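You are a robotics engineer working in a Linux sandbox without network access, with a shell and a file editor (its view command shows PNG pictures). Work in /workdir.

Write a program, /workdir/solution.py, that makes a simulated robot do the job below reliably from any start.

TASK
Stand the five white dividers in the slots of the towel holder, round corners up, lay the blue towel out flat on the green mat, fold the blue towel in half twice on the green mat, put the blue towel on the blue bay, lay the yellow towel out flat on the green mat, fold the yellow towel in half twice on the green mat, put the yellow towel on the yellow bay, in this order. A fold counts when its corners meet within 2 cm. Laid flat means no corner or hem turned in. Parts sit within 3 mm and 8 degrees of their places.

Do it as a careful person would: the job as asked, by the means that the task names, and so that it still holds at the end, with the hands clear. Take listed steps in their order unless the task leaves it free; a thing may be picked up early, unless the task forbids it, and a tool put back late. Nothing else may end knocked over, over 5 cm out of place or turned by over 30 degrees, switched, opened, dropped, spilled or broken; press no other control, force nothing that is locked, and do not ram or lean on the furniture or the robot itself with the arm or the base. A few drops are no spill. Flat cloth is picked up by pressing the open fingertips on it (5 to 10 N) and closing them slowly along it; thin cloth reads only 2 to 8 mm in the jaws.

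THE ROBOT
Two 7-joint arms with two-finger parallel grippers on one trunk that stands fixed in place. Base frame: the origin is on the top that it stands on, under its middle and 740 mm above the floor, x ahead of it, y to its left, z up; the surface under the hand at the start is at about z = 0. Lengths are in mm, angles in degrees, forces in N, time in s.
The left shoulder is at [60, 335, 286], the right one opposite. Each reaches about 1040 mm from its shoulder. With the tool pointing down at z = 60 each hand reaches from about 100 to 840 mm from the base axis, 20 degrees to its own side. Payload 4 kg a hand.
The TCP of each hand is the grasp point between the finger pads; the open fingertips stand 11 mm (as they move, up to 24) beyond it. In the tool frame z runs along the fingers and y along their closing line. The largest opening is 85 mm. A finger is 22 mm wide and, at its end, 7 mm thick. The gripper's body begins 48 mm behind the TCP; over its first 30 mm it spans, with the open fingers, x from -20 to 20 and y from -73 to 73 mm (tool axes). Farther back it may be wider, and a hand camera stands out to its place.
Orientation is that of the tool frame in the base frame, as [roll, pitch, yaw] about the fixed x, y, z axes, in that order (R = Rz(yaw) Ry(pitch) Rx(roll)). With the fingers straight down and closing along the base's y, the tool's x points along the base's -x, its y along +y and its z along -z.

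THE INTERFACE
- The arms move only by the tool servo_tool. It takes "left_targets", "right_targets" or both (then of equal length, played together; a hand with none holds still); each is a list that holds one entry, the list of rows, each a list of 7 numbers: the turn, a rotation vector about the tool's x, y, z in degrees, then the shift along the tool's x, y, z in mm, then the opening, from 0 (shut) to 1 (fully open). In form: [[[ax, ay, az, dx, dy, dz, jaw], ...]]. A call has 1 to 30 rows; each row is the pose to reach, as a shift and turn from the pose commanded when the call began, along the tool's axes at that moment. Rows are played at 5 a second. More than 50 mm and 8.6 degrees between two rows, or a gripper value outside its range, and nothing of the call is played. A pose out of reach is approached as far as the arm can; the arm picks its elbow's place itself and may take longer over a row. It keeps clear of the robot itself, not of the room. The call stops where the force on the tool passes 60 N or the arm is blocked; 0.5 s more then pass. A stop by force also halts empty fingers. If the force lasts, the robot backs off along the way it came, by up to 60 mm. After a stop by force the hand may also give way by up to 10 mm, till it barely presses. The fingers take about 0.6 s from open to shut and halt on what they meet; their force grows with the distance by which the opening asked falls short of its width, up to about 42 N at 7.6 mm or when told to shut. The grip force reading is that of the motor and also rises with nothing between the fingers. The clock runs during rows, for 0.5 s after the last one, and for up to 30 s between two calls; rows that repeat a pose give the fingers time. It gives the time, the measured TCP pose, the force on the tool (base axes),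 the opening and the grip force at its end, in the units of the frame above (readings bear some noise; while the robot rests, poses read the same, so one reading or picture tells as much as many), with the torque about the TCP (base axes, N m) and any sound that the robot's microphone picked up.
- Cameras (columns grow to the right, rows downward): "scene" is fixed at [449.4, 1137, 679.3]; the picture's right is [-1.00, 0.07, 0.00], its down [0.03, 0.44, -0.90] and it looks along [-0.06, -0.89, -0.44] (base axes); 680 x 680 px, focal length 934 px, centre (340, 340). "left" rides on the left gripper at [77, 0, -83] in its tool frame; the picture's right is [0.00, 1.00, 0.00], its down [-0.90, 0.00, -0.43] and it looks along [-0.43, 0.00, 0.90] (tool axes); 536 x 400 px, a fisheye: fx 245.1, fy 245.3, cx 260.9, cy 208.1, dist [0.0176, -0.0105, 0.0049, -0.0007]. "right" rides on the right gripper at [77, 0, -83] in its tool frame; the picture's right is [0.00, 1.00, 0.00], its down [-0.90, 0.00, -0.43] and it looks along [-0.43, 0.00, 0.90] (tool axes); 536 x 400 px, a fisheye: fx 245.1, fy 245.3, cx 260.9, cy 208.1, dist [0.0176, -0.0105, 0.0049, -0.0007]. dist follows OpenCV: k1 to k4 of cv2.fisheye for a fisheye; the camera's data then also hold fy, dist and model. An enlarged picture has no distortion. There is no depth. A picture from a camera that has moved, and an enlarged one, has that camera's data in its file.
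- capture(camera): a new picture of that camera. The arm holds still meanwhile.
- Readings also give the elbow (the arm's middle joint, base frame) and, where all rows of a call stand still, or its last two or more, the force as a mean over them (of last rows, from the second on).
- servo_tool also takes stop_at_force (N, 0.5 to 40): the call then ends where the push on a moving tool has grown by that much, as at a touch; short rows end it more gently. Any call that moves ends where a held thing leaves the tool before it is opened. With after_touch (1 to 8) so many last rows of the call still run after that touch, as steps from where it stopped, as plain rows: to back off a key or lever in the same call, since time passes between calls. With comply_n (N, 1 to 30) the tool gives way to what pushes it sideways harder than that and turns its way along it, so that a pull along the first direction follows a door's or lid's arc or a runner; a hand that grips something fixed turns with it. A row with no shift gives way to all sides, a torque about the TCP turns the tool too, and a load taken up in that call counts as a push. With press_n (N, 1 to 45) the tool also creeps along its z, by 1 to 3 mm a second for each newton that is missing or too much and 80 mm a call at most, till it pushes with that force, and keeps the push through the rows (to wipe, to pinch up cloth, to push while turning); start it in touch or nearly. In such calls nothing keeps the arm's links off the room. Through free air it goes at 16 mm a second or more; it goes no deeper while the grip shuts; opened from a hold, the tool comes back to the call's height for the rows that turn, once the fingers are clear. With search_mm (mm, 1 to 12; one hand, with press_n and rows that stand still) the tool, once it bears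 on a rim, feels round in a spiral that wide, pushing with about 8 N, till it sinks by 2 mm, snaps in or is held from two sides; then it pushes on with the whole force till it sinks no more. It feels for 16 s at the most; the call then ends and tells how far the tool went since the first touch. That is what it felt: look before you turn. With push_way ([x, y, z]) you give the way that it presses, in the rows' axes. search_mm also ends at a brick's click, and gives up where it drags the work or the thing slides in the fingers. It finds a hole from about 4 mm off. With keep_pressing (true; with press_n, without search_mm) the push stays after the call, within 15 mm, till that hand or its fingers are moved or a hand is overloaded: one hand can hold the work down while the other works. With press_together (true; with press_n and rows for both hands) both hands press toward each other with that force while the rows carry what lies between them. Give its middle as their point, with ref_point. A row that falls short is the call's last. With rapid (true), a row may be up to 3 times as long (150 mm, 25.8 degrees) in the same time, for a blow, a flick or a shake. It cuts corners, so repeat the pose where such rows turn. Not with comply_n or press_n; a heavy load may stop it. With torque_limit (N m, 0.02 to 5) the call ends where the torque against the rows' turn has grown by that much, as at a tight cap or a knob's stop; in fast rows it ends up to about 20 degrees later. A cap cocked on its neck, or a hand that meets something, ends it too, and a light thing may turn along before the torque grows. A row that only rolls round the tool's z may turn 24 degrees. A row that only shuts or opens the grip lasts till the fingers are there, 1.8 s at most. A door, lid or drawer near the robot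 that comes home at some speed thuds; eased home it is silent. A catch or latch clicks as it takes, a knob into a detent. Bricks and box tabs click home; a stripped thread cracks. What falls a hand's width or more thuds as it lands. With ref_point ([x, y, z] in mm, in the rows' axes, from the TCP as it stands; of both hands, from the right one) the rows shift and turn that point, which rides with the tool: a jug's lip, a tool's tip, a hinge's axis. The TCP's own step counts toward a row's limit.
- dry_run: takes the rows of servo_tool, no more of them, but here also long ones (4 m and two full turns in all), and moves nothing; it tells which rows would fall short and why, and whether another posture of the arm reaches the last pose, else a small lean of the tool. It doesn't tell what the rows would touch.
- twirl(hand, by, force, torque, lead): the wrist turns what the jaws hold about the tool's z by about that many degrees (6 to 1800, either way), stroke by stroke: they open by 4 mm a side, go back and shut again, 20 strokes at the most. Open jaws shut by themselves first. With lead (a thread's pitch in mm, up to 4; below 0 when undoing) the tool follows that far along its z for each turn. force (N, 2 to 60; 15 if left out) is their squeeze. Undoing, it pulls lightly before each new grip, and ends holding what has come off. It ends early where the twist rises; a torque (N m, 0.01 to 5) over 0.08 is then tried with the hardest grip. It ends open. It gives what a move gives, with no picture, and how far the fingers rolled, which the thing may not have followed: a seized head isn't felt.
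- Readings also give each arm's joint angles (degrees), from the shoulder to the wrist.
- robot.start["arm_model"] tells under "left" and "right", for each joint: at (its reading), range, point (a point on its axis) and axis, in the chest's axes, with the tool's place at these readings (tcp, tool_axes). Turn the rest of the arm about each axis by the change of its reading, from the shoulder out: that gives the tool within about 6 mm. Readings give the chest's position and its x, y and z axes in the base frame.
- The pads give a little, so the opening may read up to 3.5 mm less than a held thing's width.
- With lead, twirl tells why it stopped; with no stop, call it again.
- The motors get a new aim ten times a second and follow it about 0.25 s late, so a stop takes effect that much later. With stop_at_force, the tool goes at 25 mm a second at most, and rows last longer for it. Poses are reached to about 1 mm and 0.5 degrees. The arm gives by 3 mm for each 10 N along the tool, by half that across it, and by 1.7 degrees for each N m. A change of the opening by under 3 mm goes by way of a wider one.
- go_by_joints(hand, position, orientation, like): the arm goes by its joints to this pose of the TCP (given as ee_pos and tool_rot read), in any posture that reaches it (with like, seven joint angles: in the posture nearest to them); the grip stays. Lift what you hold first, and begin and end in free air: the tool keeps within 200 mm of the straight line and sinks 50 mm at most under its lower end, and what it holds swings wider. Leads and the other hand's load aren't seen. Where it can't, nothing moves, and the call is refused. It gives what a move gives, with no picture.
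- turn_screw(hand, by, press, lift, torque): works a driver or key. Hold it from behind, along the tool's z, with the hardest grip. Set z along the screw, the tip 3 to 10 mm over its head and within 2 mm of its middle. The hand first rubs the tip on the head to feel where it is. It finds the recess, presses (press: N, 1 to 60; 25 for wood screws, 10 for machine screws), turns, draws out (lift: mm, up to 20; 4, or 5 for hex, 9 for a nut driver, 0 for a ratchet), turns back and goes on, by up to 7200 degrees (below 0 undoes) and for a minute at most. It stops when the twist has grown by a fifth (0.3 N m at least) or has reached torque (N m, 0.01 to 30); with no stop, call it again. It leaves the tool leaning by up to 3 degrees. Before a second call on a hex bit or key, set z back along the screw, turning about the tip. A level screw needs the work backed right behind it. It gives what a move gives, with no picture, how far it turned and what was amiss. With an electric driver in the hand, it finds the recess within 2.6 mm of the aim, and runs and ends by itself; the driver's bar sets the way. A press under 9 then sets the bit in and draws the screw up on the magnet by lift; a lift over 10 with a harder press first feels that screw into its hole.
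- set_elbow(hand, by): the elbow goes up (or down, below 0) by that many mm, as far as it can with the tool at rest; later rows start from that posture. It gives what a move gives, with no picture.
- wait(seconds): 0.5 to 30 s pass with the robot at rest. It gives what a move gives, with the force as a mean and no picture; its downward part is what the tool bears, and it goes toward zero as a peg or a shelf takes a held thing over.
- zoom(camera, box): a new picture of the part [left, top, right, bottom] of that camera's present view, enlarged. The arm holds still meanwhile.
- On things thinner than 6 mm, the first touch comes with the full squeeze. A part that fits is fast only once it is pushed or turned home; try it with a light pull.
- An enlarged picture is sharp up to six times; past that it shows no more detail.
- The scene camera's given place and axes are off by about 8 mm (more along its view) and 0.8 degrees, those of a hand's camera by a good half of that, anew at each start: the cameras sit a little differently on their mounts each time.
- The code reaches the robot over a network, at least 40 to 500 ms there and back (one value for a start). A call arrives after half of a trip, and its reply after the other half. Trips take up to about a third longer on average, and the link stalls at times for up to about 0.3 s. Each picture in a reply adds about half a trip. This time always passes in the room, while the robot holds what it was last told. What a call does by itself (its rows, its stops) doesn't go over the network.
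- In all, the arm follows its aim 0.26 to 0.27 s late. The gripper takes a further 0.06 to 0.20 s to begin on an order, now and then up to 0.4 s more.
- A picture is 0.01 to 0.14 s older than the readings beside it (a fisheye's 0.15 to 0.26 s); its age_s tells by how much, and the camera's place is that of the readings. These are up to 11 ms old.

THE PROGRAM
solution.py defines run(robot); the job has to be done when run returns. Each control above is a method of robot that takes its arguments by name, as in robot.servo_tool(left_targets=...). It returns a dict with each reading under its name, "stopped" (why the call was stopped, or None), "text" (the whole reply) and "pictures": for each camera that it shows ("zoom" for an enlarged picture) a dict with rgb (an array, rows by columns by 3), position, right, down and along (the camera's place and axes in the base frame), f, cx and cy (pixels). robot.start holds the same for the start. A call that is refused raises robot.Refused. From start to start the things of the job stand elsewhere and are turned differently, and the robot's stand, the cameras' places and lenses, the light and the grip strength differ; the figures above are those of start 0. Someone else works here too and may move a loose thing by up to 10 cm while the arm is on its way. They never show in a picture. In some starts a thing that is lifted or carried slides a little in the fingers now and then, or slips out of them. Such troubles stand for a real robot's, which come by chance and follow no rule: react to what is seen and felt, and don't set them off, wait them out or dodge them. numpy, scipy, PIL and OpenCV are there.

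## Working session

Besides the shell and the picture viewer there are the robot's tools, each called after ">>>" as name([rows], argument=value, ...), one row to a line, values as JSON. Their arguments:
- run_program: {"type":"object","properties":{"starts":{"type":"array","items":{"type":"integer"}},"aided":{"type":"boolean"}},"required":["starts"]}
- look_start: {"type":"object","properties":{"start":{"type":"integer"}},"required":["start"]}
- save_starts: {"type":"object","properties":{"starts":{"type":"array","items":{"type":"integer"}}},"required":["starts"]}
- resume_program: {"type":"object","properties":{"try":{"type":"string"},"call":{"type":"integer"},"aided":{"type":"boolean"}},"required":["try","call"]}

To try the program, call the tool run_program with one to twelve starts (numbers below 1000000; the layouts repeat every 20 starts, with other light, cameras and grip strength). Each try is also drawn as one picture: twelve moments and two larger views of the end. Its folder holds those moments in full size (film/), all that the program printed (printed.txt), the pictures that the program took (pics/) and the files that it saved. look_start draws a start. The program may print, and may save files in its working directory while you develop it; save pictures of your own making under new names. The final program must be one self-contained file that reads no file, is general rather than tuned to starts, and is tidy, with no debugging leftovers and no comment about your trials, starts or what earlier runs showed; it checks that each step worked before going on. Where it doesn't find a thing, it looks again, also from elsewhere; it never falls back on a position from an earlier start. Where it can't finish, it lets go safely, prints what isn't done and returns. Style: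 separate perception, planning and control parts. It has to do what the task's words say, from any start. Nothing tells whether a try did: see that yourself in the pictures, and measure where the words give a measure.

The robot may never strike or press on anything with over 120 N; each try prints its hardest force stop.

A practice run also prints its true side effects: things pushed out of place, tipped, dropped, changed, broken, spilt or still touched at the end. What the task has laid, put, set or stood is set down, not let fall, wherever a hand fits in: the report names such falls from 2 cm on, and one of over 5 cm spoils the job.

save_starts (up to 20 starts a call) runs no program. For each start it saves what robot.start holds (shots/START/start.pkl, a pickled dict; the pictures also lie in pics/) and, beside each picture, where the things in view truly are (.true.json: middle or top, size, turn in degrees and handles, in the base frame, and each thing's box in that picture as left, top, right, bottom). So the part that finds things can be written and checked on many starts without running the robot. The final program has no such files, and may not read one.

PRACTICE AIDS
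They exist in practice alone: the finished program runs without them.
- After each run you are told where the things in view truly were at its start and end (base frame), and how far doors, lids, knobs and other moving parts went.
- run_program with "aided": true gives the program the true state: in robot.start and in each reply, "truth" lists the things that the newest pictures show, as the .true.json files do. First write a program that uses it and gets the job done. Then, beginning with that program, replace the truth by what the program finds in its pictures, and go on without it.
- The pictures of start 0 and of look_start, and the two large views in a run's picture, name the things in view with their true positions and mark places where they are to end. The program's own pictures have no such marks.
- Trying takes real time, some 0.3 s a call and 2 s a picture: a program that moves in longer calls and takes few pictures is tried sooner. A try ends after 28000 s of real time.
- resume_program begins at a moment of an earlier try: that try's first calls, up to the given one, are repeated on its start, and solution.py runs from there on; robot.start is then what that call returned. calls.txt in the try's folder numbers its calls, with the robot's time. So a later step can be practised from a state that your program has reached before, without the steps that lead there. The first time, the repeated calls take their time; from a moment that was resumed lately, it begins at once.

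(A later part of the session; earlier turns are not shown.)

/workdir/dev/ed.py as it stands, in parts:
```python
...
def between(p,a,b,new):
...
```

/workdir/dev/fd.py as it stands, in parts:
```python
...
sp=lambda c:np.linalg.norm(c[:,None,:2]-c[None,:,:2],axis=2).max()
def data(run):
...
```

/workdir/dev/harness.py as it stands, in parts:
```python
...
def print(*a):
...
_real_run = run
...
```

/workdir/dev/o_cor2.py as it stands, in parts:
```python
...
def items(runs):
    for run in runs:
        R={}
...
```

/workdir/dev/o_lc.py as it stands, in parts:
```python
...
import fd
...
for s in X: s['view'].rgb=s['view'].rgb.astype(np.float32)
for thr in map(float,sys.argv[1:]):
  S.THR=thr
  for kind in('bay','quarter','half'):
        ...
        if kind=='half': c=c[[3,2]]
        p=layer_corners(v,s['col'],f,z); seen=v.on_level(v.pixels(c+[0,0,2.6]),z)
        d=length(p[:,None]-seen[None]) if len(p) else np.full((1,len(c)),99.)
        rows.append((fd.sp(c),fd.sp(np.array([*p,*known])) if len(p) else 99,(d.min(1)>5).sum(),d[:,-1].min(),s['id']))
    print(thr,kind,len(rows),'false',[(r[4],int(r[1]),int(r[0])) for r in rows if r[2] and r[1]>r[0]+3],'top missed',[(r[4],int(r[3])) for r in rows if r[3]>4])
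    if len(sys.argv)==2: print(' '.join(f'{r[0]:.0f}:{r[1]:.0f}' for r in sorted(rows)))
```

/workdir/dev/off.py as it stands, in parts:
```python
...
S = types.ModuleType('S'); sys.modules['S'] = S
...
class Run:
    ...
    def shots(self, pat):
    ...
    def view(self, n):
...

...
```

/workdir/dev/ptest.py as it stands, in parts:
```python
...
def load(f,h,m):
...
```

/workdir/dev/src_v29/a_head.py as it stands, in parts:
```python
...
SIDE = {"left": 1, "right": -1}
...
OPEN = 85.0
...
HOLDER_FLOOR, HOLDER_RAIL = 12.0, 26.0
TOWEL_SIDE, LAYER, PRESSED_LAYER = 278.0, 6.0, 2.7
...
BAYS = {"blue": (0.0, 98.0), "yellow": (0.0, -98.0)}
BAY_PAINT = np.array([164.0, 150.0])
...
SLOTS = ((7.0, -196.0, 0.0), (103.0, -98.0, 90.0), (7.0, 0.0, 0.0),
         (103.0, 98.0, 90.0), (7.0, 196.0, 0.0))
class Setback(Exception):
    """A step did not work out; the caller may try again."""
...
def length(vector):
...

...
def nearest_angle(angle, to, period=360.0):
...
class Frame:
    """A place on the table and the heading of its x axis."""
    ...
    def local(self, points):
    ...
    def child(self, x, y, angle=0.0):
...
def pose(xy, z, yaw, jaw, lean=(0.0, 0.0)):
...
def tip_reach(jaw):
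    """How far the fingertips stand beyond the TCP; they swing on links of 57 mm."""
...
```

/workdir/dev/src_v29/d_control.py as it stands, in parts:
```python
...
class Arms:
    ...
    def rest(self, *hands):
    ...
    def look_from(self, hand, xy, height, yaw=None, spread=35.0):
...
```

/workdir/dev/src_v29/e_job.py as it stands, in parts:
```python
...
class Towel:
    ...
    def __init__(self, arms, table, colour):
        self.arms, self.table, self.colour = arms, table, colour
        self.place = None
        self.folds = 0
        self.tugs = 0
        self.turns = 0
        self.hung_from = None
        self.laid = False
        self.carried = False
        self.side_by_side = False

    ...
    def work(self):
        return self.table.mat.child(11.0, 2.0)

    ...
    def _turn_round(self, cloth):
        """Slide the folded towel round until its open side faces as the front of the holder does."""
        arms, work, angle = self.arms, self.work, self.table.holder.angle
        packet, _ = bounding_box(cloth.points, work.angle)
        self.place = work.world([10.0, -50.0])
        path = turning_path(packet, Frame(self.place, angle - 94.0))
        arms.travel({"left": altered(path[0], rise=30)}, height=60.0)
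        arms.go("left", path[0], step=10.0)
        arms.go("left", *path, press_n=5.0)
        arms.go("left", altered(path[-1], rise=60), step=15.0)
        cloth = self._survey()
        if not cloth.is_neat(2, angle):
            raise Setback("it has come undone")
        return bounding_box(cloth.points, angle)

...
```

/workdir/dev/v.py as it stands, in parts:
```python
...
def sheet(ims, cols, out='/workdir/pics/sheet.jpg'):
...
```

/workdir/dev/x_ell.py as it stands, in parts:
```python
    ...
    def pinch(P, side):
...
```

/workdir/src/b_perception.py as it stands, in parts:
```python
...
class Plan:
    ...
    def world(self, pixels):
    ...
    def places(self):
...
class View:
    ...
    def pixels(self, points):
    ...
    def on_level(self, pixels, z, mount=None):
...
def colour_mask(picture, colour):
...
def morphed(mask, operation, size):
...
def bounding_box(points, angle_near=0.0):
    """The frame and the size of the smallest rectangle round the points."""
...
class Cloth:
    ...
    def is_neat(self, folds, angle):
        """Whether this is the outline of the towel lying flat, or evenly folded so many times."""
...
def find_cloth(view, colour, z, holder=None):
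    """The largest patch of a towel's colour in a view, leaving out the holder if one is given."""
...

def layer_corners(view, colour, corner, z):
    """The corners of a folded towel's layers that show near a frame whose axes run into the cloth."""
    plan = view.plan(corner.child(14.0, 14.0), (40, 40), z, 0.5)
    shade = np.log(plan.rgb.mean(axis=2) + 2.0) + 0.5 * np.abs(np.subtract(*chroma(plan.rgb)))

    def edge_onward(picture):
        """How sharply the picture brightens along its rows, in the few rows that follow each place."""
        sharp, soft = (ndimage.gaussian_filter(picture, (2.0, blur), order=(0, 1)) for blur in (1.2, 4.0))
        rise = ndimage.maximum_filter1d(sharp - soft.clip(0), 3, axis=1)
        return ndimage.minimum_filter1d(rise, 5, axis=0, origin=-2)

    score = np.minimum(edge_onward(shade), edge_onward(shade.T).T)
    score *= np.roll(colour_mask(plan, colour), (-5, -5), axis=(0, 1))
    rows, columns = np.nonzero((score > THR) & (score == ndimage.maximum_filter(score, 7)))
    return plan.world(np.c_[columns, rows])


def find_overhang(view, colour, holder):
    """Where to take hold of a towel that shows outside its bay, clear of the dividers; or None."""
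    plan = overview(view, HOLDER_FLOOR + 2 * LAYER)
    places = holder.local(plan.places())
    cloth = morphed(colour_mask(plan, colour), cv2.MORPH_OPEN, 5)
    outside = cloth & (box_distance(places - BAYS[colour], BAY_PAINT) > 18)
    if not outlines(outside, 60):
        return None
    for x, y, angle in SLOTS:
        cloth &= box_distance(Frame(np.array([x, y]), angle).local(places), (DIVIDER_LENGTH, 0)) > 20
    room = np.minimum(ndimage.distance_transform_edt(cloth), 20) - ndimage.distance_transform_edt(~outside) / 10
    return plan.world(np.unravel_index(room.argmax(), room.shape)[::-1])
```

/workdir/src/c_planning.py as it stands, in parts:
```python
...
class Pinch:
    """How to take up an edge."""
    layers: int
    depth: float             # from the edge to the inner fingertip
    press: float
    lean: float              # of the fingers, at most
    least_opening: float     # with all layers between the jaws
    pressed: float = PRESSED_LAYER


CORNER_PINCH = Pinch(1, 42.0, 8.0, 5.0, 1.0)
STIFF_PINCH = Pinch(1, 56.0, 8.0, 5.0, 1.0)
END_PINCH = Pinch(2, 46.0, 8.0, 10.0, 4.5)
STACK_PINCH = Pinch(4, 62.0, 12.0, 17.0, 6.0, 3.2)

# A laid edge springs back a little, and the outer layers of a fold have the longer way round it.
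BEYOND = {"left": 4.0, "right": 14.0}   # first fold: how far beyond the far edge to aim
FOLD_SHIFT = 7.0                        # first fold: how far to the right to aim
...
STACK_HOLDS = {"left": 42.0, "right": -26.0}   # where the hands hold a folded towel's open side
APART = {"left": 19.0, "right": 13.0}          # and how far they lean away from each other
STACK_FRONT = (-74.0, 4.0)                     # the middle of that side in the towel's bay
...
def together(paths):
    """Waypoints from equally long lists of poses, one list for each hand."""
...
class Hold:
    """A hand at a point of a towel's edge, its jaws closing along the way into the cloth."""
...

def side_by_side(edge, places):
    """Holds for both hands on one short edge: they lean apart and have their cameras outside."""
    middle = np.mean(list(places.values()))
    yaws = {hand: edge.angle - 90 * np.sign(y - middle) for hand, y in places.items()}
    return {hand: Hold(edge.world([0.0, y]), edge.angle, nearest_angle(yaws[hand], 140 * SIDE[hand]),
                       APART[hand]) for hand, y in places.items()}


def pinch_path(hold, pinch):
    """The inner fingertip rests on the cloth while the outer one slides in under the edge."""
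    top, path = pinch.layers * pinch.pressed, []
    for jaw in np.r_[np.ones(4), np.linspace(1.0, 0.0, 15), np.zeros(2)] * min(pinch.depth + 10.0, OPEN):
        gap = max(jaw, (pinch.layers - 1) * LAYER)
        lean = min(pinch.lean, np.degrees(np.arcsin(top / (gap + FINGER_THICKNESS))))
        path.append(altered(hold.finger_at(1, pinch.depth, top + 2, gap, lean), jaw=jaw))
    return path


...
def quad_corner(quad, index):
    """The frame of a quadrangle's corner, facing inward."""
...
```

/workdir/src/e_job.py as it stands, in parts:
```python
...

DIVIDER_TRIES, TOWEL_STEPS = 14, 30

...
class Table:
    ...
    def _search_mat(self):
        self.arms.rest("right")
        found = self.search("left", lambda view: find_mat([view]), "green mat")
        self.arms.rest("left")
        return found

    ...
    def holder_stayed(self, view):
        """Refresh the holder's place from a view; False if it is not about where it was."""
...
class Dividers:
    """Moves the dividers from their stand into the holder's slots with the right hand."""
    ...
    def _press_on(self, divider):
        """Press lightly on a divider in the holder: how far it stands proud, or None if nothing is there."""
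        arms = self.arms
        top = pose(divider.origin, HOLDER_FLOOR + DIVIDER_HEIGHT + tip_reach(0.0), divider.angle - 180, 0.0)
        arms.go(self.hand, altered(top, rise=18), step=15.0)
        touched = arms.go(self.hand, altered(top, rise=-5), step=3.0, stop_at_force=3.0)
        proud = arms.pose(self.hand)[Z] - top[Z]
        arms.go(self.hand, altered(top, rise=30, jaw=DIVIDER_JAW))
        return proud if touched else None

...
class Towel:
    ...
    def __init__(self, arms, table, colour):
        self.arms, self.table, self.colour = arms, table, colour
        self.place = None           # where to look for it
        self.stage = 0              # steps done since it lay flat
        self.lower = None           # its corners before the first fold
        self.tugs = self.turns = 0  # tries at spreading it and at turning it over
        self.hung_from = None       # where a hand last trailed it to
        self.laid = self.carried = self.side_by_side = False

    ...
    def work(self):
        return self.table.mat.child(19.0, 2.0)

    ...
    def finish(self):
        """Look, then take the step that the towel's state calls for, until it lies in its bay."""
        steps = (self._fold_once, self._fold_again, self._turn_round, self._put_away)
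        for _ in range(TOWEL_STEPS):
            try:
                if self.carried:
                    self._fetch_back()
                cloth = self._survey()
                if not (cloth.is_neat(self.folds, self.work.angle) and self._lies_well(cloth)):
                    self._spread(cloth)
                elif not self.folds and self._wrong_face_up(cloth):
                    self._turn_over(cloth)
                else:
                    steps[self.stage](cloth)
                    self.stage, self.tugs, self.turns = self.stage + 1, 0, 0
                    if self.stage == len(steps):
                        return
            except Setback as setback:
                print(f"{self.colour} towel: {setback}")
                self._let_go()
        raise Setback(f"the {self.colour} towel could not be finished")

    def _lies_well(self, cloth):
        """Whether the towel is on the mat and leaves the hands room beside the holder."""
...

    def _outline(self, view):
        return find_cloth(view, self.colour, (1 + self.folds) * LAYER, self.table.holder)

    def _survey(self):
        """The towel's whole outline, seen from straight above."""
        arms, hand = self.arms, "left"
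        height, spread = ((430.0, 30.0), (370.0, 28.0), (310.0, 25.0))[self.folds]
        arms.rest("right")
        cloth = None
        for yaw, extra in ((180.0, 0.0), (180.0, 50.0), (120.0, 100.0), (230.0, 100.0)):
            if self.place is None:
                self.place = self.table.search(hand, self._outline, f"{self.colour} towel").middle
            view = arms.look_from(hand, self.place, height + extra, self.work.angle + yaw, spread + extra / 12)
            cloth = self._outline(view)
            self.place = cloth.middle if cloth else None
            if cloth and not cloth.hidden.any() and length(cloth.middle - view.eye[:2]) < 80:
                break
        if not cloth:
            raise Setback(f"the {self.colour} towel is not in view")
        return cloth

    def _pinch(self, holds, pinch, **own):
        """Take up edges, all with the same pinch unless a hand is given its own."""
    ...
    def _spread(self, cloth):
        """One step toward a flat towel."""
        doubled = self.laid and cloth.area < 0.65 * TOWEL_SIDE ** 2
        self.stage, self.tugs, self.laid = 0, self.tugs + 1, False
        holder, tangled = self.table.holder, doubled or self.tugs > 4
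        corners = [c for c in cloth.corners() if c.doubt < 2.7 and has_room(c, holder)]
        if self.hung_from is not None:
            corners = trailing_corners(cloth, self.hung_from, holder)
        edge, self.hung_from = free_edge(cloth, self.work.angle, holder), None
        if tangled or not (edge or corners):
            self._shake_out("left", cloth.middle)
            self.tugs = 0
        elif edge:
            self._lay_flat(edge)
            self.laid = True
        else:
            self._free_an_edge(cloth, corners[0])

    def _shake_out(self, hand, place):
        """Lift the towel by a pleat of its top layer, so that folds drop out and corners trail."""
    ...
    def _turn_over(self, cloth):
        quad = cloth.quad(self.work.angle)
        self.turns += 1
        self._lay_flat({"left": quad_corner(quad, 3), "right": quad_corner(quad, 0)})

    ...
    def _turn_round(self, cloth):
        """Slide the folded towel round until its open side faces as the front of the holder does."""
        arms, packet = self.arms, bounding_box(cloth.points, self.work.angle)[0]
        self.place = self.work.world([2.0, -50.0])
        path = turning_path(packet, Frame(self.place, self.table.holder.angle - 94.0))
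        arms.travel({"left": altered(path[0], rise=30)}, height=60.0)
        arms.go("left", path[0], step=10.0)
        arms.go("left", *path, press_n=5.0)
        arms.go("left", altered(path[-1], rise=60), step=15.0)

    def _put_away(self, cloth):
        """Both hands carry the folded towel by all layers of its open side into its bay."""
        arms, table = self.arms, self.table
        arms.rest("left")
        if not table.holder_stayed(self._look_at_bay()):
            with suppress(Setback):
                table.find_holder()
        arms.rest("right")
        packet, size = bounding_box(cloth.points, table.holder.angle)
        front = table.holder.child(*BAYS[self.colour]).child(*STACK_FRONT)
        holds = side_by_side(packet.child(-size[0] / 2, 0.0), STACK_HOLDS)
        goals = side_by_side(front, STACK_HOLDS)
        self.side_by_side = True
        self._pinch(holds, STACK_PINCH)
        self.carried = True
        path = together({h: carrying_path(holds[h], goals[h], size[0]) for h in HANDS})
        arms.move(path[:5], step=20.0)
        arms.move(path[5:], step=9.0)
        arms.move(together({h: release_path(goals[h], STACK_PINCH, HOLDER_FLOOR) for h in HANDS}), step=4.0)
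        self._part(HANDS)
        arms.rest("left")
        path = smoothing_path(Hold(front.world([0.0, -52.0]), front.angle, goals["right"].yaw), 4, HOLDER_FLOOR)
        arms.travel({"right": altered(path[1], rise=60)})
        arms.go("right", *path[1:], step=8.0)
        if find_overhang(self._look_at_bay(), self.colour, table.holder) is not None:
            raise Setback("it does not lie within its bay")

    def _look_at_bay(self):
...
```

```bash
cd /workdir && python3 - <<'E'
import sys; sys.path.insert(0,'dev'); from ed import *
between(B,'def layer_corners(','def find_overhang(','''def edge_onward(shade):
    """How sharply a picture brightens along its rows, in the few rows that follow each place."""
    sharp, soft = (ndimage.gaussian_filter(shade, (SG, blur), order=(0, 1)) for blur in (1.3, 5.0))
    rise = ndimage.maximum_filter1d(sharp - soft.clip(0), 3, axis=1)
    return ndimage.minimum_filter1d(rise, 5, axis=0, origin=-2)


def layer_corners(view, colour, corner, z):
    """The corners of a folded towel's layers that show near a frame whose axes run into the cloth."""
    plan = view.plan(corner.child(14.0, 14.0), (40, 40), z, 0.5)
    shade = np.log(plan.rgb.mean(axis=2) + 2.0)
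    score = np.minimum(edge_onward(shade), edge_onward(shade.T).T)
    score *= np.roll(morphed(colour_mask(plan, colour), cv2.MORPH_ERODE, 5), (-7, -7), axis=(0, 1))
    rows, columns = np.nonzero((score > THR) & (score == ndimage.maximum_filter(score, 7)))
    return plan.world(np.c_[columns, rows])


''')
s=open('dev/o_lc.py').read()
s=s.replace("for thr in map(float,sys.argv[1:]):\n  S.THR=thr","ims=[]\nfor thr in sys.argv[1:]:\n  S.THR,S.SG=eval(thr)")
s=s.replace("; seen=v","\n        if kind=='bay' and len(p): p=p[length(p-v.on_level(v.pixels(np.array([[*(s['bay']-BAY_PAINT/2),12]])),z))>4]\n        seen=v")
s=s[:s.index("    print(thr,kind")]+'''        if len(sys.argv)==2 and rows[-1][2] and rows[-1][1]>rows[-1][0]+3:
            pl=v.plan(f.child(14,14),(40,40),z,0.5); im=np.ascontiguousarray(pl.rgb.clip(0,255).astype(np.uint8)[:,:,::-1])
            for pts,col in((p,(0,0,255)),(seen,(0,255,0))):
                for u in pts: cv2.circle(im,tuple(((pl.frame.local(u)+40)*2).astype(int).tolist()),2,col,1)
            ims.append(im)
    print(thr,kind,len(rows),'false',sum(bool(r[2] and r[1]>r[0]+3) for r in rows),'top missed',sum(r[3]>4 for r in rows))
    if len(sys.argv)==2: print(' '.join(f'{r[0]:.0f}:{r[1]:.0f}' for r in sorted(rows) if max(r[:2])>16))
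if ims: sheet(ims[:21],7)
'''
open('dev/o_lc.py','w').write(s)
E
python3 dev/o_lc.py 0.008,3 0.011,3 0.015,3 0.008,4 0.011,4
```

```text
0.008,3 bay 79 false 56 top missed 0
0.008,3 quarter 81 false 9 top missed 24
0.008,3 half 86 false 36 top missed 16
0.011,3 bay 79 false 14 top missed 0
0.011,3 quarter 81 false 8 top missed 26
0.011,3 half 86 false 13 top missed 28
0.015,3 bay 79 false 1 top missed 1
0.015,3 quarter 81 false 14 top missed 34
0.015,3 half 86 false 5 top missed 32
0.008,4 bay 79 false 36 top missed 0
0.008,4 quarter 81 false 7 top missed 23
0.008,4 half 86 false 25 top missed 19
0.011,4 bay 79 false 9 top missed 2
0.011,4 quarter 81 false 9 top missed 25
0.011,4 half 86 false 7 top missed 27
```

```bash
cd /workdir && python3 - <<'E'
import sys; sys.path.insert(0,'dev'); from ed import *
sub(B,'''    shade = np.log(plan.rgb.mean(axis=2) + 2.0)
    score = np.minimum(edge_onward(shade), edge_onward(shade.T).T)
    score *= np.roll(morphed(colour_mask(plan, colour), cv2.MORPH_ERODE, 5), (-7, -7), axis=(0, 1))
''','''    cloth = morphed(morphed(colour_mask(plan, colour), cv2.MORPH_OPEN, 7), cv2.MORPH_CLOSE, 5)
    shade = np.log(plan.rgb.mean(axis=2) + 2.0)
    shade = np.where(cloth, shade, np.median(shade) - 0.7)
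    score = np.minimum(edge_onward(shade), edge_onward(shade.T).T)
''')
E
python3 dev/o_lc.py 0.015,3
```

```text
0.015,3 bay 79 false 45 top missed 1
11:21 11:48 12:84 12:22 12:34 12:39 13:26 13:27 13:18 13:46 14:18 14:61 14:30 14:51 14:56 14:59 15:54 15:24 15:62 15:55 15:48 16:44 16:43 16:27 16:35 16:11 17:15 17:52 17:55 17:27 17:56 18:43 18:19 18:70 18:57 18:12 18:14 19:47 19:0 20:18 20:31 20:43 21:28 21:51 22:0 22:49 23:50 23:24 23:25 23:22 23:16 24:67 24:14 24:25 24:57 25:0 25:58 26:48 27:26 28:46 28:16 29:11 29:11 31:0 40:57
0.015,3 quarter 81 false 22 top missed 13
11:21 11:63 11:19 12:45 12:19 12:19 13:28 13:16 13:25 13:66 14:60 15:27 15:39 15:47 16:16 16:40 16:14 16:42 16:15 16:16 16:16 17:17 17:17 17:13 17:16 17:37 17:38 18:17 18:8 18:16 18:16 19:17 19:7 19:19 19:2 19:18 20:19 20:21 21:21 22:20 22:8 22:44 24:28 24:22 25:7 26:44 28:58
0.015,3 half 86 false 23 top missed 18
9:44 9:44 9:19 10:44 11:17 11:49 12:44 13:28 13:45 14:52 15:56 15:33 15:64 15:30 15:40 15:47 16:16 16:31 16:12 17:7 17:6 17:37 17:3 17:22 17:38 18:4 18:3 18:40 19:6 24:4 26:29 28:52 31:56 66:99
```

View /workdir/pics/sheet.jpg

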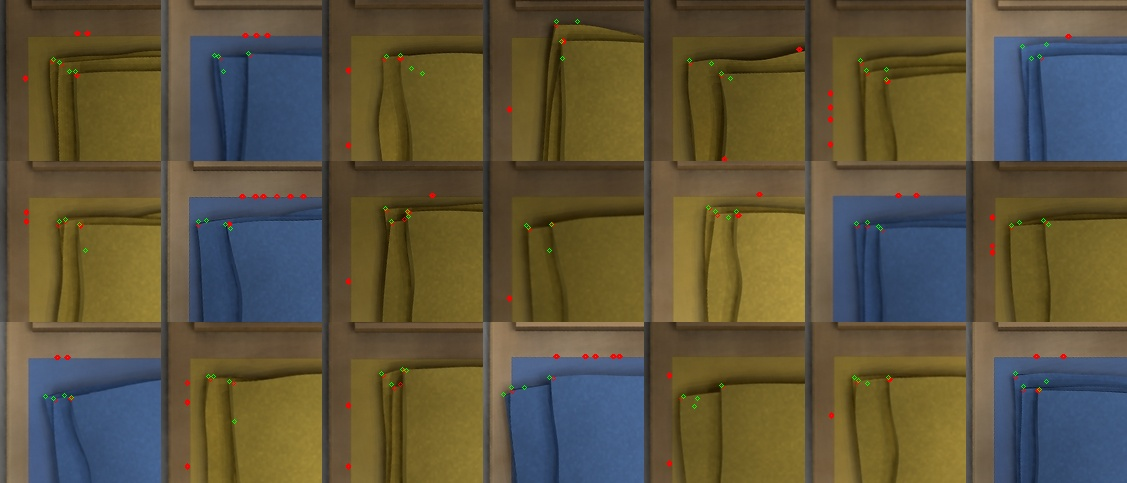

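```bash
cd /workdir && python3 - <<'E'
import sys; sys.path.insert(0,'dev'); from ed import *
between(B,'def edge_onward(','def find_overhang(','''def edge_onward(pictures):
    """How sharply any of some pictures rises along its rows, in the few rows that follow each place."""
    rise = ndimage.gaussian_filter(pictures, (SG, 1.3, 0.0), order=(0, 1, 0)).max(axis=2)
    return ndimage.minimum_filter1d(ndimage.maximum_filter1d(rise, 3, axis=1), 5, axis=0, origin=-2)


def layer_corners(view, colour, corner, z):
    """The corners of a folded towel's layers that show near a frame whose axes run into the cloth."""
    plan = view.plan(corner.child(14.0, 14.0), (40, 40), z, 0.5)
    cloth = cv2.GaussianBlur(morphed(colour_mask(plan, colour), cv2.MORPH_OPEN, 7) * 1.0, (0, 0), 1.5)
    pictures = np.dstack([np.log(plan.rgb.mean(axis=2) + 2.0), WM * cloth])
    score = np.minimum(edge_onward(pictures), edge_onward(pictures.swapaxes(0, 1)).T)
    score *= np.roll(cloth, (-7, -7), axis=(0, 1)) > 0.9
    rows, columns = np.nonzero((score > THR) & (score == ndimage.maximum_filter(score, 7)))
    return plan.world(np.c_[columns, rows])


''')
s=open('dev/o_lc.py').read().replace("S.THR,S.SG=","S.THR,S.SG,S.WM=").replace("and rows[-1][2] and rows[-1][1]>rows[-1][0]+3:","and (rows[-1][3]>4 or rows[-1][2] and rows[-1][1]>rows[-1][0]+3):")
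open('dev/o_lc.py','w').write(s)
E
python3 dev/o_lc.py 0.012,3,.2 0.016,3,.2 0.02,3,.3 0.024,3,.3 0.016,4,.3
```

```text
0.012,3,.2 bay 79 false 46 top missed 0
0.012,3,.2 quarter 81 false 10 top missed 3
0.012,3,.2 half 86 false 31 top missed 11
0.016,3,.2 bay 79 false 25 top missed 1
0.016,3,.2 quarter 81 false 3 top missed 7
0.016,3,.2 half 86 false 7 top missed 16
0.02,3,.3 bay 79 false 10 top missed 2
0.02,3,.3 quarter 81 false 2 top missed 12
0.02,3,.3 half 86 false 4 top missed 16
0.024,3,.3 bay 79 false 3 top missed 3
0.024,3,.3 quarter 81 false 0 top missed 14
0.024,3,.3 half 86 false 3 top missed 22
0.016,4,.3 bay 79 false 16 top missed 2
0.016,4,.3 quarter 81 false 2 top missed 6
0.016,4,.3 half 86 false 4 top missed 15
```

```bash
cd /workdir && sed -i 's/sheet(ims\[:21\],7)/sheet(ims[:42],7)/' dev/o_lc.py && python3 dev/o_lc.py 0.02,3,.3
```

```text
0.02,3,.3 bay 79 false 10 top missed 2
15:17 15:21 16:16 16:16 16:11 17:15 17:18 17:16 17:14 17:18 18:12 18:19 18:17 18:18 18:0 18:11 19:21 19:43 20:19 20:17 20:22 21:11 21:9 22:99 22:9 23:50 23:57 23:0 23:22 23:47 24:52 24:14 24:25 24:22 25:0 25:14 26:32 27:26 28:37 28:16 29:11 29:11 31:0 40:53
0.02,3,.3 quarter 81 false 2 top missed 12
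16:17 16:15 16:15 16:16 16:16 16:16 17:17 17:17 17:13 17:16 17:17 17:18 18:18 18:8 18:17 18:22 19:17 19:7 19:19 19:3 19:18 20:20 20:21 21:21 22:21 22:8 22:13 24:28 24:21 25:7 26:26 28:20
0.02,3,.3 half 86 false 4 top missed 16
3:27 4:26 15:16 15:16 15:16 16:17 16:13 17:6 17:3 17:18 17:3 17:4 17:22 18:17 18:3 18:18 19:6 24:5 26:29 28:11 31:99 66:99
```

View /workdir/pics/sheet.jpg

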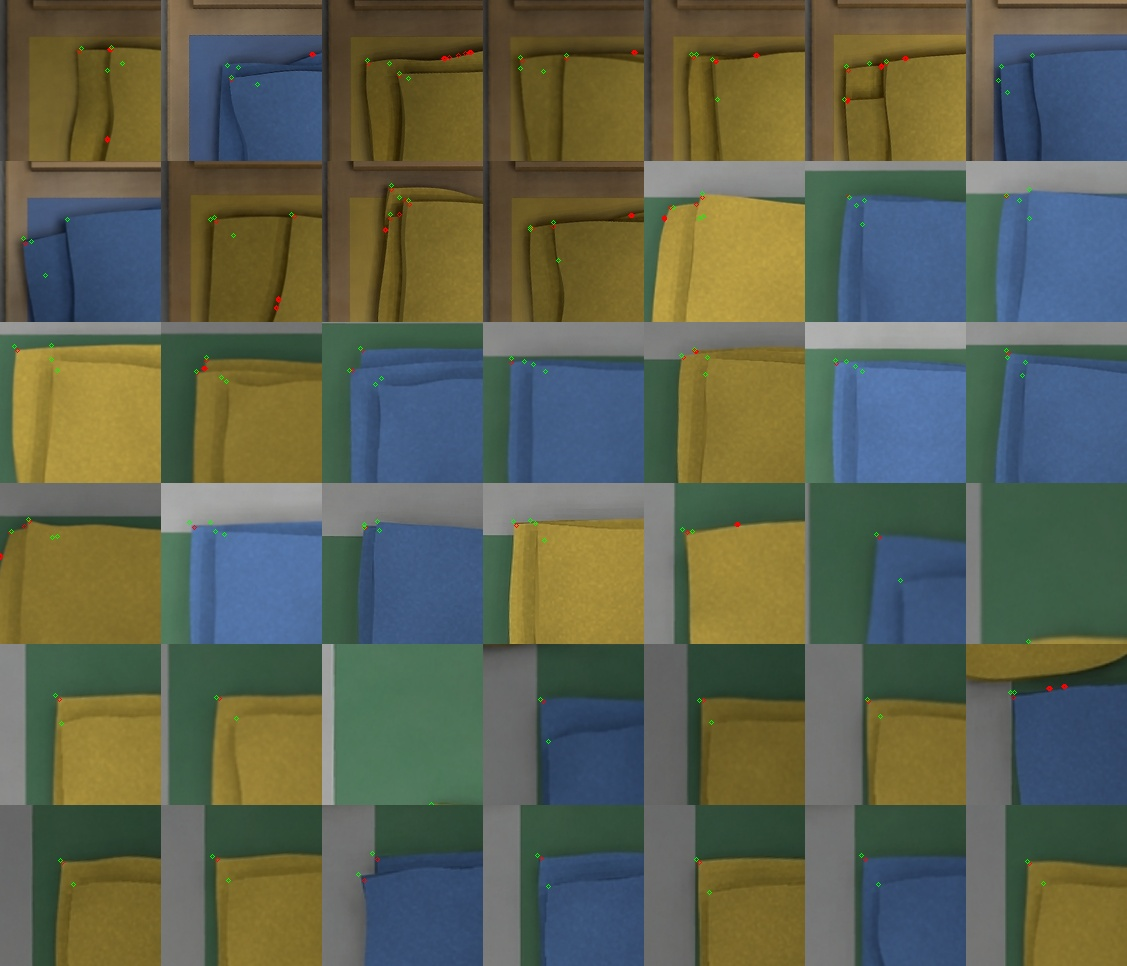

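```bash
cd /workdir && python3 - <<'E'
import sys; sys.path.insert(0,'dev'); from ed import *
between(B,'def edge_onward(','def layer_corners(','''def edge_onward(pictures):
    """How sharply any of some pictures rises along its rows, in the few rows that follow each place."""
    across, along = (ndimage.gaussian_filter(pictures, (1.4, 1.4, 0.0), order=o) for o in ((0, 1, 0), (1, 0, 0)))
    rise = ndimage.gaussian_filter1d((across - KK * along.clip(0)).clip(0, 0.06).max(axis=2), SG, axis=0)
    return ndimage.minimum_filter1d(np.roll(ndimage.maximum_filter1d(rise, 3, axis=1), -6, axis=0), 7, axis=0)


''')
s=open('dev/o_lc.py').read().replace("S.THR,S.SG,S.WM=","S.THR,S.SG,S.WM,S.KK=").replace("z))>4]","z)-0.5)>2.5]")
open('dev/o_lc.py','w').write(s)
E
python3 dev/o_lc.py 0.009,2,.3,1 0.011,2,.3,1 0.013,2,.3,1 0.011,3,.3,1 0.011,2,.3,.6
```

```text
0.009,2,.3,1 bay 79 false 22 top missed 0
0.009,2,.3,1 quarter 81 false 1 top missed 0
0.009,2,.3,1 half 86 false 4 top missed 3
0.011,2,.3,1 bay 79 false 3 top missed 0
0.011,2,.3,1 quarter 81 false 0 top missed 0
0.011,2,.3,1 half 86 false 2 top missed 3
0.013,2,.3,1 bay 79 false 1 top missed 0
0.013,2,.3,1 quarter 81 false 0 top missed 1
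0.013,2,.3,1 half 86 false 2 top missed 3
0.011,3,.3,1 bay 79 false 1 top missed 0
0.011,3,.3,1 quarter 81 false 0 top missed 0
0.011,3,.3,1 half 86 false 2 top missed 3
0.011,2,.3,.6 bay 79 false 3 top missed 0
0.011,2,.3,.6 quarter 81 false 0 top missed 0
0.011,2,.3,.6 half 86 false 2 top missed 3
```

```bash
cd /workdir && python3 dev/o_lc.py 0.012,3,.3,1; cat > dev/o_rule.py <<'E'
import sys; sys.path.insert(0,'/workdir/dev')
from off import *
import fd
S.THR,S.SG,S.WM,S.KK=0.012,3,.3,1
X=pickle.load(open('/workdir/dev/set.pk','rb')); W={(T['dir'],T['n']['flat']):T['w'] for T in pickle.load(open('/workdir/dev/D.pk','rb'))}
E={}
for s in X:
    v,T=s['view'],s['T']; v.rgb=v.rgb.astype(np.float32); e=E.setdefault((T['dir'],T['n']['flat']),{'T':T})
    est=lambda p,*k: fd.sp(np.array([*p,*k])) if len(p) else 99
    l1,l4=T['flat'][0,:2],T['flat'][3,:2]
    if s['kind']=='half': e['hl']=est(layer_corners(v,s['col'],Frame(l4,180),11),l4); e['hr']=est(layer_corners(v,s['col'],Frame(l1,90),14),l1)
    if s['kind']=='quarter': e['q']=est(layer_corners(v,s['col'],Frame(l1,90),18),l1)
    if s['kind']=='bay':
        p=layer_corners(v,s['col'],Frame(s['bay']+[-70,-64.],0),32); p=p[length(p-v.on_level(v.pixels(np.array([[*(s['bay']-BAY_PAINT/2),12]])),32)-0.5)>2.5]; e['b']=est(p); e['pos']=p.mean(0)-s['bay']
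for k,e in sorted(E.items(),key=lambda ke:-fd.sp(ke[1]['T'].get('bay',np.zeros((1,3))))):
    if 'b' in e: T=e['T']; print(f"{fd.sp(T['bay']):.0f}/{fd.sp(T['quarter']):.0f}: h{e['hl']:.0f},{e['hr']:.0f} q{e['q']:.0f} b{e['b']:.0f} w{W[k][1,0]:.1f}",end=' | ')
E
python3 dev/o_rule.py
```

```text
0.012,3,.3,1 bay 79 false 0 top missed 0
16:17 16:19 16:10 17:15 17:17 17:16 17:15 17:18 18:12 18:19 18:17 18:20 18:14 18:20 19:22 19:9 20:19 20:18 20:22 21:11 21:9 22:17 22:10 23:12 23:23 23:24 23:23 23:17 24:17 24:15 24:24 24:22 25:0 25:14 26:12 27:15 28:27 28:16 29:15 29:13 31:26 40:40
0.012,3,.3,1 quarter 81 false 0 top missed 0
16:17 16:16 16:14 16:15 16:15 16:16 16:16 17:17 17:16 17:14 17:16 17:17 17:18 18:18 18:16 18:18 18:18 19:17 19:8 19:20 19:5 19:18 20:20 20:21 21:21 22:20 22:8 22:19 24:22 24:22 25:8 26:26 28:21
0.012,3,.3,1 half 86 false 2 top missed 3
15:18 15:16 16:16 16:16 16:12 17:20 17:16 17:18 17:16 17:18 17:21 18:16 18:19 18:18 19:22 24:23 26:28 28:33 31:99 66:99
40/10: h11,7 q12 b40 w13.8 | 31/15: h10,7 q15 b26 w10.0 | 29/25: h33,8 q8 b13 w11.5 | 29/24: h4,9 q22 b15 w8.9 | 28/15: h18,12 q13 b16 w11.5 | 28/21: h16,5 q21 b27 w13.2 | 27/22: h22,7 q8 b15 w12.6 | 26/19: h28,3 q8 b12 w11.5 | 25/24: h3,1 q22 b14 w9.4 | 25/28: h4,4 q21 b0 w11.4 | 24/14: h8,6 q14 b22 w13.6 | 24/16: h6,9 q16 b24 w10.5 | 24/14: h16,11 q13 b15 w11.4 | 24/20: h13,13 q21 b17 w10.7 | 23/18: h5,3 q18 b17 w11.2 | 23/22: h16,15 q19 b23 w13.4 | 23/15: h8,4 q13 b24 w12.4 | 23/17: h8,11 q16 b23 w12.0 | 23/14: h8,11 q13 b12 w12.3 | 22/19: h21,3 q5 b10 w13.7 | 22/18: h9,7 q18 b17 w12.7 | 21/16: h5,4 q16 b9 w9.5 | 21/10: h15,8 q10 b11 w12.5 | 20/15: h12,11 q13 b18 w9.8 | 20/19: h4,4 q18 b22 w14.4 | 20/16: h11,7 q15 b19 w11.6 | 19/14: h15,5 q12 b9 w9.3 | 19/13: h11,5 q12 b22 w13.9 | 18/14: h13,7 q13 b14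 w10.5 | 18/15: h11,8 q14 b20 w13.3 | 18/20: h18,5 q20 b20 w14.3 | 18/15: h9,7 q13 b17 w12.0 | 18/17: h2,7 q17 b19 w14.3 | 18/9: h10,8 q10 b12 w10.5 | 17/12: h16,11 q12 b15 w11.6 | 17/12: h11,4 q11 b18 w10.6 | 17/13: h13,6 q13 b16 w10.1 | 17/13: h11,7 q13 b17 w13.1 | 17/15: h9,5 q15 b15 w12.7 | 16/13: h16,8 q11 b10 w10.3 | 16/22: h5,7 q20 b19 w13.6 | 16/16: h6,10 q14 b15 w13.5 | 16/15: h12,9 q15 b13 w12.7 | 16/18: h12,10 q18 b17 w10.8 | 15/18: h15,5 q16 b15 w13.2 | 15/13: h13,8 q13 b16 w12.4 | 15/9: h12,7 q7 b11 w14.4 | 15/11: h15,6 q11 b15 w14.0 | 15/26: h20,13 q26 b15 w14.6 | 15/9: h19,0 q9 b9 w14.0 | 15/12: h9,9 q13 b15 w14.5 | 15/13: h11,6 q9 b10 w11.5 | 15/12: h14,9 q12 b15 w12.8 | 15/19: h14,6 q20 b16 w13.4 | 15/17: h9,12 q16 b15 w12.8 | 14/19: h18,4 q17 b12 w12.5 | 14/11: h16,4 q12 b11 w14.8 | 14/10: h12,8 q12 b12 w13.6 | 14/12: h16,10 q11 b15 w13.0 | 14/16: h11,8 q15 b13 w12.0 | 14/14: h9,6 q12 b13 w13.5 | 14/10: h14,6 q10 b14 w13.8 | 14/17: h13,8 q17 b12 w13.7 | 14/12: h12,8 q12 b16 w11.5 | 14/12: h12,8 q9 b0 w11.6 | 13/15: h16,5 q15 b10 w11.3 | 13/11: h11,6 q11 b15 w14.5 | 13/11: h11,7 q10 b11 w13.6 | 13/16: h15,3 q16 b11 w12.2 | 13/15: h8,9 q15 b16 w14.8 | 12/14: h11,8 q12 b15 w13.8 | 12/10: h16,7 q11 b13 w14.0 | 12/17: h12,7 q18 b13 w11.9 | 12/17: h16,7 q14 b7 w13.6 | 12/14: h15,6 q12 b8 w12.7 | 11/10: h13,3 q10 b7 w13.7 | 11/6: h23,4 q4 b12 w13.2 | 11/13: h13,6 q11 b9 w11.8 | 10/16: h18,7 q17 b11 w13.5 | 
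```

```bash
cd /workdir && python3 - <<'E'
import sys; sys.path.insert(0,'dev'); from ed import *
between(B,'def edge_onward(','def find_overhang(','''def edge_onward(pictures):
    """How sharply any of some pictures rises along its rows, in the few rows that follow each place."""
    across = ndimage.gaussian_filter(pictures, (1.4, 1.4, 0.0), order=(0, 1, 0))
    along = ndimage.gaussian_filter(pictures, (1.4, 1.4, 0.0), order=(1, 0, 0))
    rise = (across - along.clip(0)).clip(0, 0.06).max(axis=2)
    rise = ndimage.maximum_filter1d(ndimage.gaussian_filter1d(rise, 3.0, axis=0), 3, axis=1)
    return ndimage.minimum_filter1d(np.roll(rise, -6, axis=0), 7, axis=0)


def layer_corners(view, colour, corner, z):
    """The corners of a folded towel's layers that show near a corner's frame, which faces inward."""
    plan = view.plan(corner.child(20.0, 0.0, -45.0), (40, 40), z, 0.5)
    cloth = cv2.GaussianBlur(morphed(colour_mask(plan, colour), cv2.MORPH_OPEN, 7) * 1.0, (0, 0), 1.5)
    pictures = np.dstack([np.log(plan.rgb.mean(axis=2) + 2.0), 0.3 * cloth])
    score = np.minimum(edge_onward(pictures), edge_onward(pictures.swapaxes(0, 1)).T)
    score *= np.roll(cloth, (-7, -7), axis=(0, 1)) > 0.9
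    peaks = (score > 0.012) & (score == ndimage.maximum_filter(score, 7))
    return plan.world(np.argwhere(peaks[:-12, :-12])[:, ::-1])


def corners_in_bay(view, colour, holder):
    """The corners of a towel's layers at the front right of its bay, without the paint's own corner."""
    paint, z = holder.child(*(BAYS[colour] - BAY_PAINT / 2), 45.0), HOLDER_FLOOR + 20.0
    corners = layer_corners(view, colour, paint.child(16.0, 0.0), z)
    painted = view.on_level(view.pixels(np.array([[*paint.world([0.7, 0.0]), HOLDER_FLOOR]])), z)
    return corners[length(corners - painted) > 2.5]


def widest_gap(corners, *covered):
    """The largest distance between corners, among them known ones that may be covered."""
    if len(corners) == 0:
        return np.inf
    corners = np.array([*corners, *covered])
    return length(corners[:, None] - corners).max()


''')
sub(C,'''    pressed: float = PRESSED_LAYER
''','''    pressed: float = PRESSED_LAYER
    clear: float = 10.0      # from the edge to the outer fingertip at first
''','min(pinch.depth + 10.0, OPEN)','min(pinch.depth + pinch.clear, OPEN)','STIFF_PINCH = Pinch(1, 56.0,','STIFF_PINCH = Pinch(1, 42.0,',
'{"left": 4.0, "right": 14.0}','{"left": 6.0, "right": 15.0}','APART = {"left": 19.0,','APART = {"left": 20.0,',
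'''def side_by_side(edge, places):
    """Holds for both hands on one short edge: they lean apart and have their cameras outside."""
    middle = np.mean(list(places.values()))
    yaws = {hand: edge.angle - 90 * np.sign(y - middle) for hand, y in places.items()}
    return {hand: Hold(edge.world([0.0, y]), edge.angle, nearest_angle(yaws[hand], 140 * SIDE[hand]),
                       APART[hand]) for hand, y in places.items()}
''','''def side_by_side(edge, slack=0.0):
    """Holds for both hands on one short edge: they lean apart and have their cameras outside."""
    return {hand: Hold(edge.world([0.0, STACK_HOLDS[hand] - side * slack / 2]), edge.angle,
                       nearest_angle(edge.angle - 90 * side, 140 * side), APART[hand])
            for hand, side in SIDE.items()}
''')
sub(J,'DIVIDER_TRIES, TOWEL_STEPS = 14, 30','''DIVIDER_TRIES, TOWEL_STEPS = 14, 80
GAP_ON_MAT, GAP_IN_BAY = 19.0, 18.0   # how far apart a fold's corners may be seen to lie''',
'mat.child(19.0, 2.0)','mat.child(11.0, 2.0)','world([2.0, -50.0])','world([10.0, -50.0])',
'''        self.tugs = self.turns = 0  # tries at spreading it and at turning it over
''','''        self.tugs = self.turns = 0  # tries at the present step and at turning it over
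''',
'''                cloth = self._survey()
                if not (cloth.is_neat(self.folds, self.work.angle) and self._lies_well(cloth)):
                    self._spread(cloth)
''','''                view, cloth = self._survey()
                self.tugs += 1
                neat = cloth.is_neat(self.folds, self.work.angle) and self._lies_well(cloth)
                if self.folds and not (neat and self.tugs < 4 and self._gap(view, cloth) < GAP_ON_MAT):
                    print(f"{self.colour} towel: the fold is not even, starting over")
                    self._shake_out("left", cloth.middle)
                elif not neat:
                    self._spread(cloth)
''',
'''    def _outline(self, view):''','''    def _gap(self, view, cloth):
        """How far apart the corners lie that the folds have brought together."""
        quad, z = cloth.quad(self.work.angle), (1 + self.folds) * LAYER
        if self.stage > self.folds:
            return widest_gap(layer_corners(view, self.colour, quad_corner(quad, 0), z))
        lowest = [quad_corner(self.lower, index) for index in range(1, 4 - self.folds)]
        return max(widest_gap(layer_corners(view, self.colour, c, z), c.origin) for c in lowest)

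    def _outline(self, view):''',
'''towel is not in view")
        return cloth
''','''towel is not in view")
        return view, cloth
''','''"""The towel's whole outline, seen from straight above."""''','''"""A view of the whole towel from straight above, and its outline."""''',
'''        self.stage, self.tugs, self.laid = 0, self.tugs + 1, False
''','''        self.laid = False
''','''            self._shake_out("left", cloth.middle)
            self.tugs = 0
''','''            self._shake_out("left", cloth.middle)
''','''        arms = self.arms
        low = pose(place, tip_reach(50.0)''','''        arms, self.stage, self.tugs, self.laid = self.arms, 0, 0, False
        low = pose(place, tip_reach(50.0)''',
'''        self.turns += 1
''','''        self.tugs, self.turns = 0, self.turns + 1
''',
'''        holds = side_by_side(packet.child(-size[0] / 2, 0.0), STACK_HOLDS)
        goals = side_by_side(front, STACK_HOLDS)
        self.side_by_side = True
        self._pinch(holds, STACK_PINCH)
        self.carried = True
''','''        edge = packet.child(-size[0] / 2, 0.0)
        self.side_by_side = True
        self._pinch(side_by_side(edge), STACK_PINCH)
        self.carried = True
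        holds, goals = side_by_side(edge, slack=4.0), side_by_side(front, slack=4.0)
''',
'''        if find_overhang(self._look_at_bay(), self.colour, table.holder) is not None:
            raise Setback("it does not lie within its bay")
''','''        self._check_bay()

    def _check_bay(self):
        view = self._look_at_bay()
        self.table.holder_stayed(view)
        holder = self.table.holder
        if find_overhang(view, self.colour, holder) is not None:
            raise Setback("it does not lie within its bay")
        over_corners = holder.child(*BAYS[self.colour]).world([-80.0, -45.0])
        view = self.arms.look_from("right", over_corners, 270.0, holder.angle - 280, 23.0)
        if widest_gap(corners_in_bay(view, self.colour, holder)) > GAP_IN_BAY:
            raise Setback("its corners have drifted apart, starting over")
''','        self.stage = 0\n        self.arms.rest("left")','        self.arms.rest("left")')
sub(C,'17.0, 6.0, 3.2)','17.0, 13.0, 3.2)')
E
cat > dev/x_log.py <<'E'

def _wrap(cls, name, after):
    f = getattr(cls, name)
    def _run(self, *a, **k):
        r = f(self, *a, **k); after(self, r, *a); return r
    setattr(cls, name, _run)
def _neat(c, r, folds, angle):
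    _, size = bounding_box(c.points, angle); quad = c.quad(angle); wanted = TOWEL_SIDE / np.array([(1, 1), (2, 1), (2, 2)][folds])
    print("neat", folds, r, size - wanted, length(quad[:2] - quad[2:]) - length(wanted), c.area / wanted.prod() * 100)
    if len(_LOG) > LIMIT and not folds: raise RuntimeError("limit")
_wrap(Cloth, "is_neat", _neat)
_wg = widest_gap
def widest_gap(*a):
    g = _wg(*a); print("gap", g); return g
def _custom_run(robot):
    global SLOTS
    if not FILL: Dividers.fill = lambda *a: None
    _real_run(robot)
E
grep -h "neat 0 True" runs/097*/log.txt | awk '{print $8,$9,$10}' | tr -d '[]' | awk '{m=($1<$2)?$1:$2; printf "%d/%d ", m, $3*10}'; echo; for s in 66 70 71; do grep -B1 "neat 1 False" runs/097_start$s/log.txt; done
```

```text
-8/980 -9/990 -15/975 -11/976 -11/983 -13/968 -8/982 -11/980 -8/990 -8/989 -13/976 -11/989 -13/973 -9/984 -11/979 -10/975 -15/972 -9/983 -12/977 -11/972 -15/977 -10/988 -12/984 -14/976 -17/969 -13/972 -11/975 -10/980 -8/984 -7/983 -14/987 -8/981 -10/981 -9/989 -12/965 -9/979 -9/981 -11/990 -11/986 -14/968 -9/981 -8/988 -8/986 -14/981 -13/983 -8/991 -10/984 -10/972 -9/986 -11/981 -17/977 -17/957 -12/975 -12/979 -9/987 -11/981 -8/989 -7/988 -6/990 -7/981 -10/985 -10/977 -16/971 -9/979 -9/985 -10/983 -10/979 -10/985 -8/985 -12/980 
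```

```bash
cd /workdir && python3 - <<'E'
import sys; sys.path.insert(0,'dev')
import fd, numpy as np, re
rows=[]
for run in('095','096','097'):
  for T in fd.data(run):
    c=T['flat'][:,:2]; sides=np.linalg.norm(c-np.roll(c,1,0),axis=1)
    L=[l for l in open(T['dir']+'/log.txt') if ' neat 0' in l and int(l.split()[1])<=T['n']['flat']][-1]
    v=[float(x) for x in re.findall(r'-?\d+\.\d',L)]
    rows.append((round(sides.min()),min(v[2:4]),v[4],round(fd.sp(T['half'][:2])) if 'half' in T else -1,round(fd.sp(T['half'][2:])) if 'half' in T else -1))
print(sorted(rows)[:14]); print(sorted(rows,key=lambda r:r[1])[:12])
E
```

```text
[(248, -13.6, 96.8, 14, 14), (249, -13.3, 98.3, 7, 17), (254, -14.8, 98.7, 19, 13), (262, -14.4, 97.5, 9, 8), (264, -13.1, 97.0, 14, 16), (264, -12.2, 98.0, 5, 9), (265, -18.0, 97.2, 7, 13), (265, -17.5, 95.7, 3, 4), (265, -15.8, 97.2, 2, 4), (265, -15.4, 97.1, 12, 11), (265, -13.5, 96.5, 6, 14), (265, -13.0, 97.4, 8, 11), (266, -18.1, 96.6, 6, 13), (266, -17.0, 96.8, 5, 16)]
[(266, -18.1, 96.6, 6, 13), (265, -18.0, 97.2, 7, 13), (269, -17.9, 97.7, 6, 9), (267, -17.6, 96.4, 10, 10), (265, -17.5, 95.7, 3, 4), (269, -17.4, 97.0, 166, 66), (266, -17.0, 96.8, 5, 16), (265, -15.8, 97.2, 2, 4), (265, -15.4, 97.1, 12, 11), (272, -15.2, 97.6, 4, 13), (270, -15.0, 98.1, 9, 10), (268, -14.9, 97.2, 4, 11)]
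```

```bash
cd /workdir && python3 - <<'E'
import sys; sys.path.insert(0,'dev')
import fd
from off import *
rows=[]; cache={}; ims=[]
for run in('095','096','097'):
  for T in fd.data(run):
    key=(run,T['id'][:-1]); R=cache[key]=cache.get(key) or Run(*key); col={'b':'blue','y':'yellow'}[T['id'][-1]]
    c=T['flat'][:,:2]; sides=np.linalg.norm(c-np.roll(c,1,0),axis=1)
    n=[n for n in R.shots('_survey') if n<=T['n']['flat']][-1]; v=R.view(n); cl=find_cloth(v,col,6,Frame(np.array([305.,-335]))); q=cl.quad(0)
    rows.append((round(sides.min()),round(length(q-np.roll(q,1,0)).min()),round(length(q[[1,0,3,2]]-c).max())))
    if sides.min()<263 or rows[-1][2]>9:
        im=np.ascontiguousarray(v.plan(Frame(cl.middle),(160,160),6,1.3).rgb.clip(0,255).astype(np.uint8)[:,:,::-1])
        for u in c: cv2.circle(im,tuple(((u-cl.middle+160)/1.3).astype(int).tolist()),2,(0,0,255),-1)
        ims.append(im)
print(sorted(rows)[:10]); print(sorted(rows,key=lambda r:r[1])[:20]); sheet(ims,5)
E
```

```text
[(248, 252, 7), (249, 257, 12), (254, 261, 12), (262, 262, 3), (264, 263, 3), (264, 267, 3), (265, 261, 3), (265, 263, 2), (265, 264, 3), (265, 266, 3)]
[(248, 252, 7), (249, 257, 12), (254, 261, 12), (265, 261, 3), (262, 262, 3), (266, 262, 4), (266, 263, 2), (264, 263, 3), (265, 263, 2), (265, 264, 3), (267, 265, 2), (267, 265, 3), (267, 266, 2), (266, 266, 3), (265, 266, 3), (267, 267, 3), (265, 267, 2), (269, 267, 3), (266, 267, 2), (267, 267, 3)]
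```

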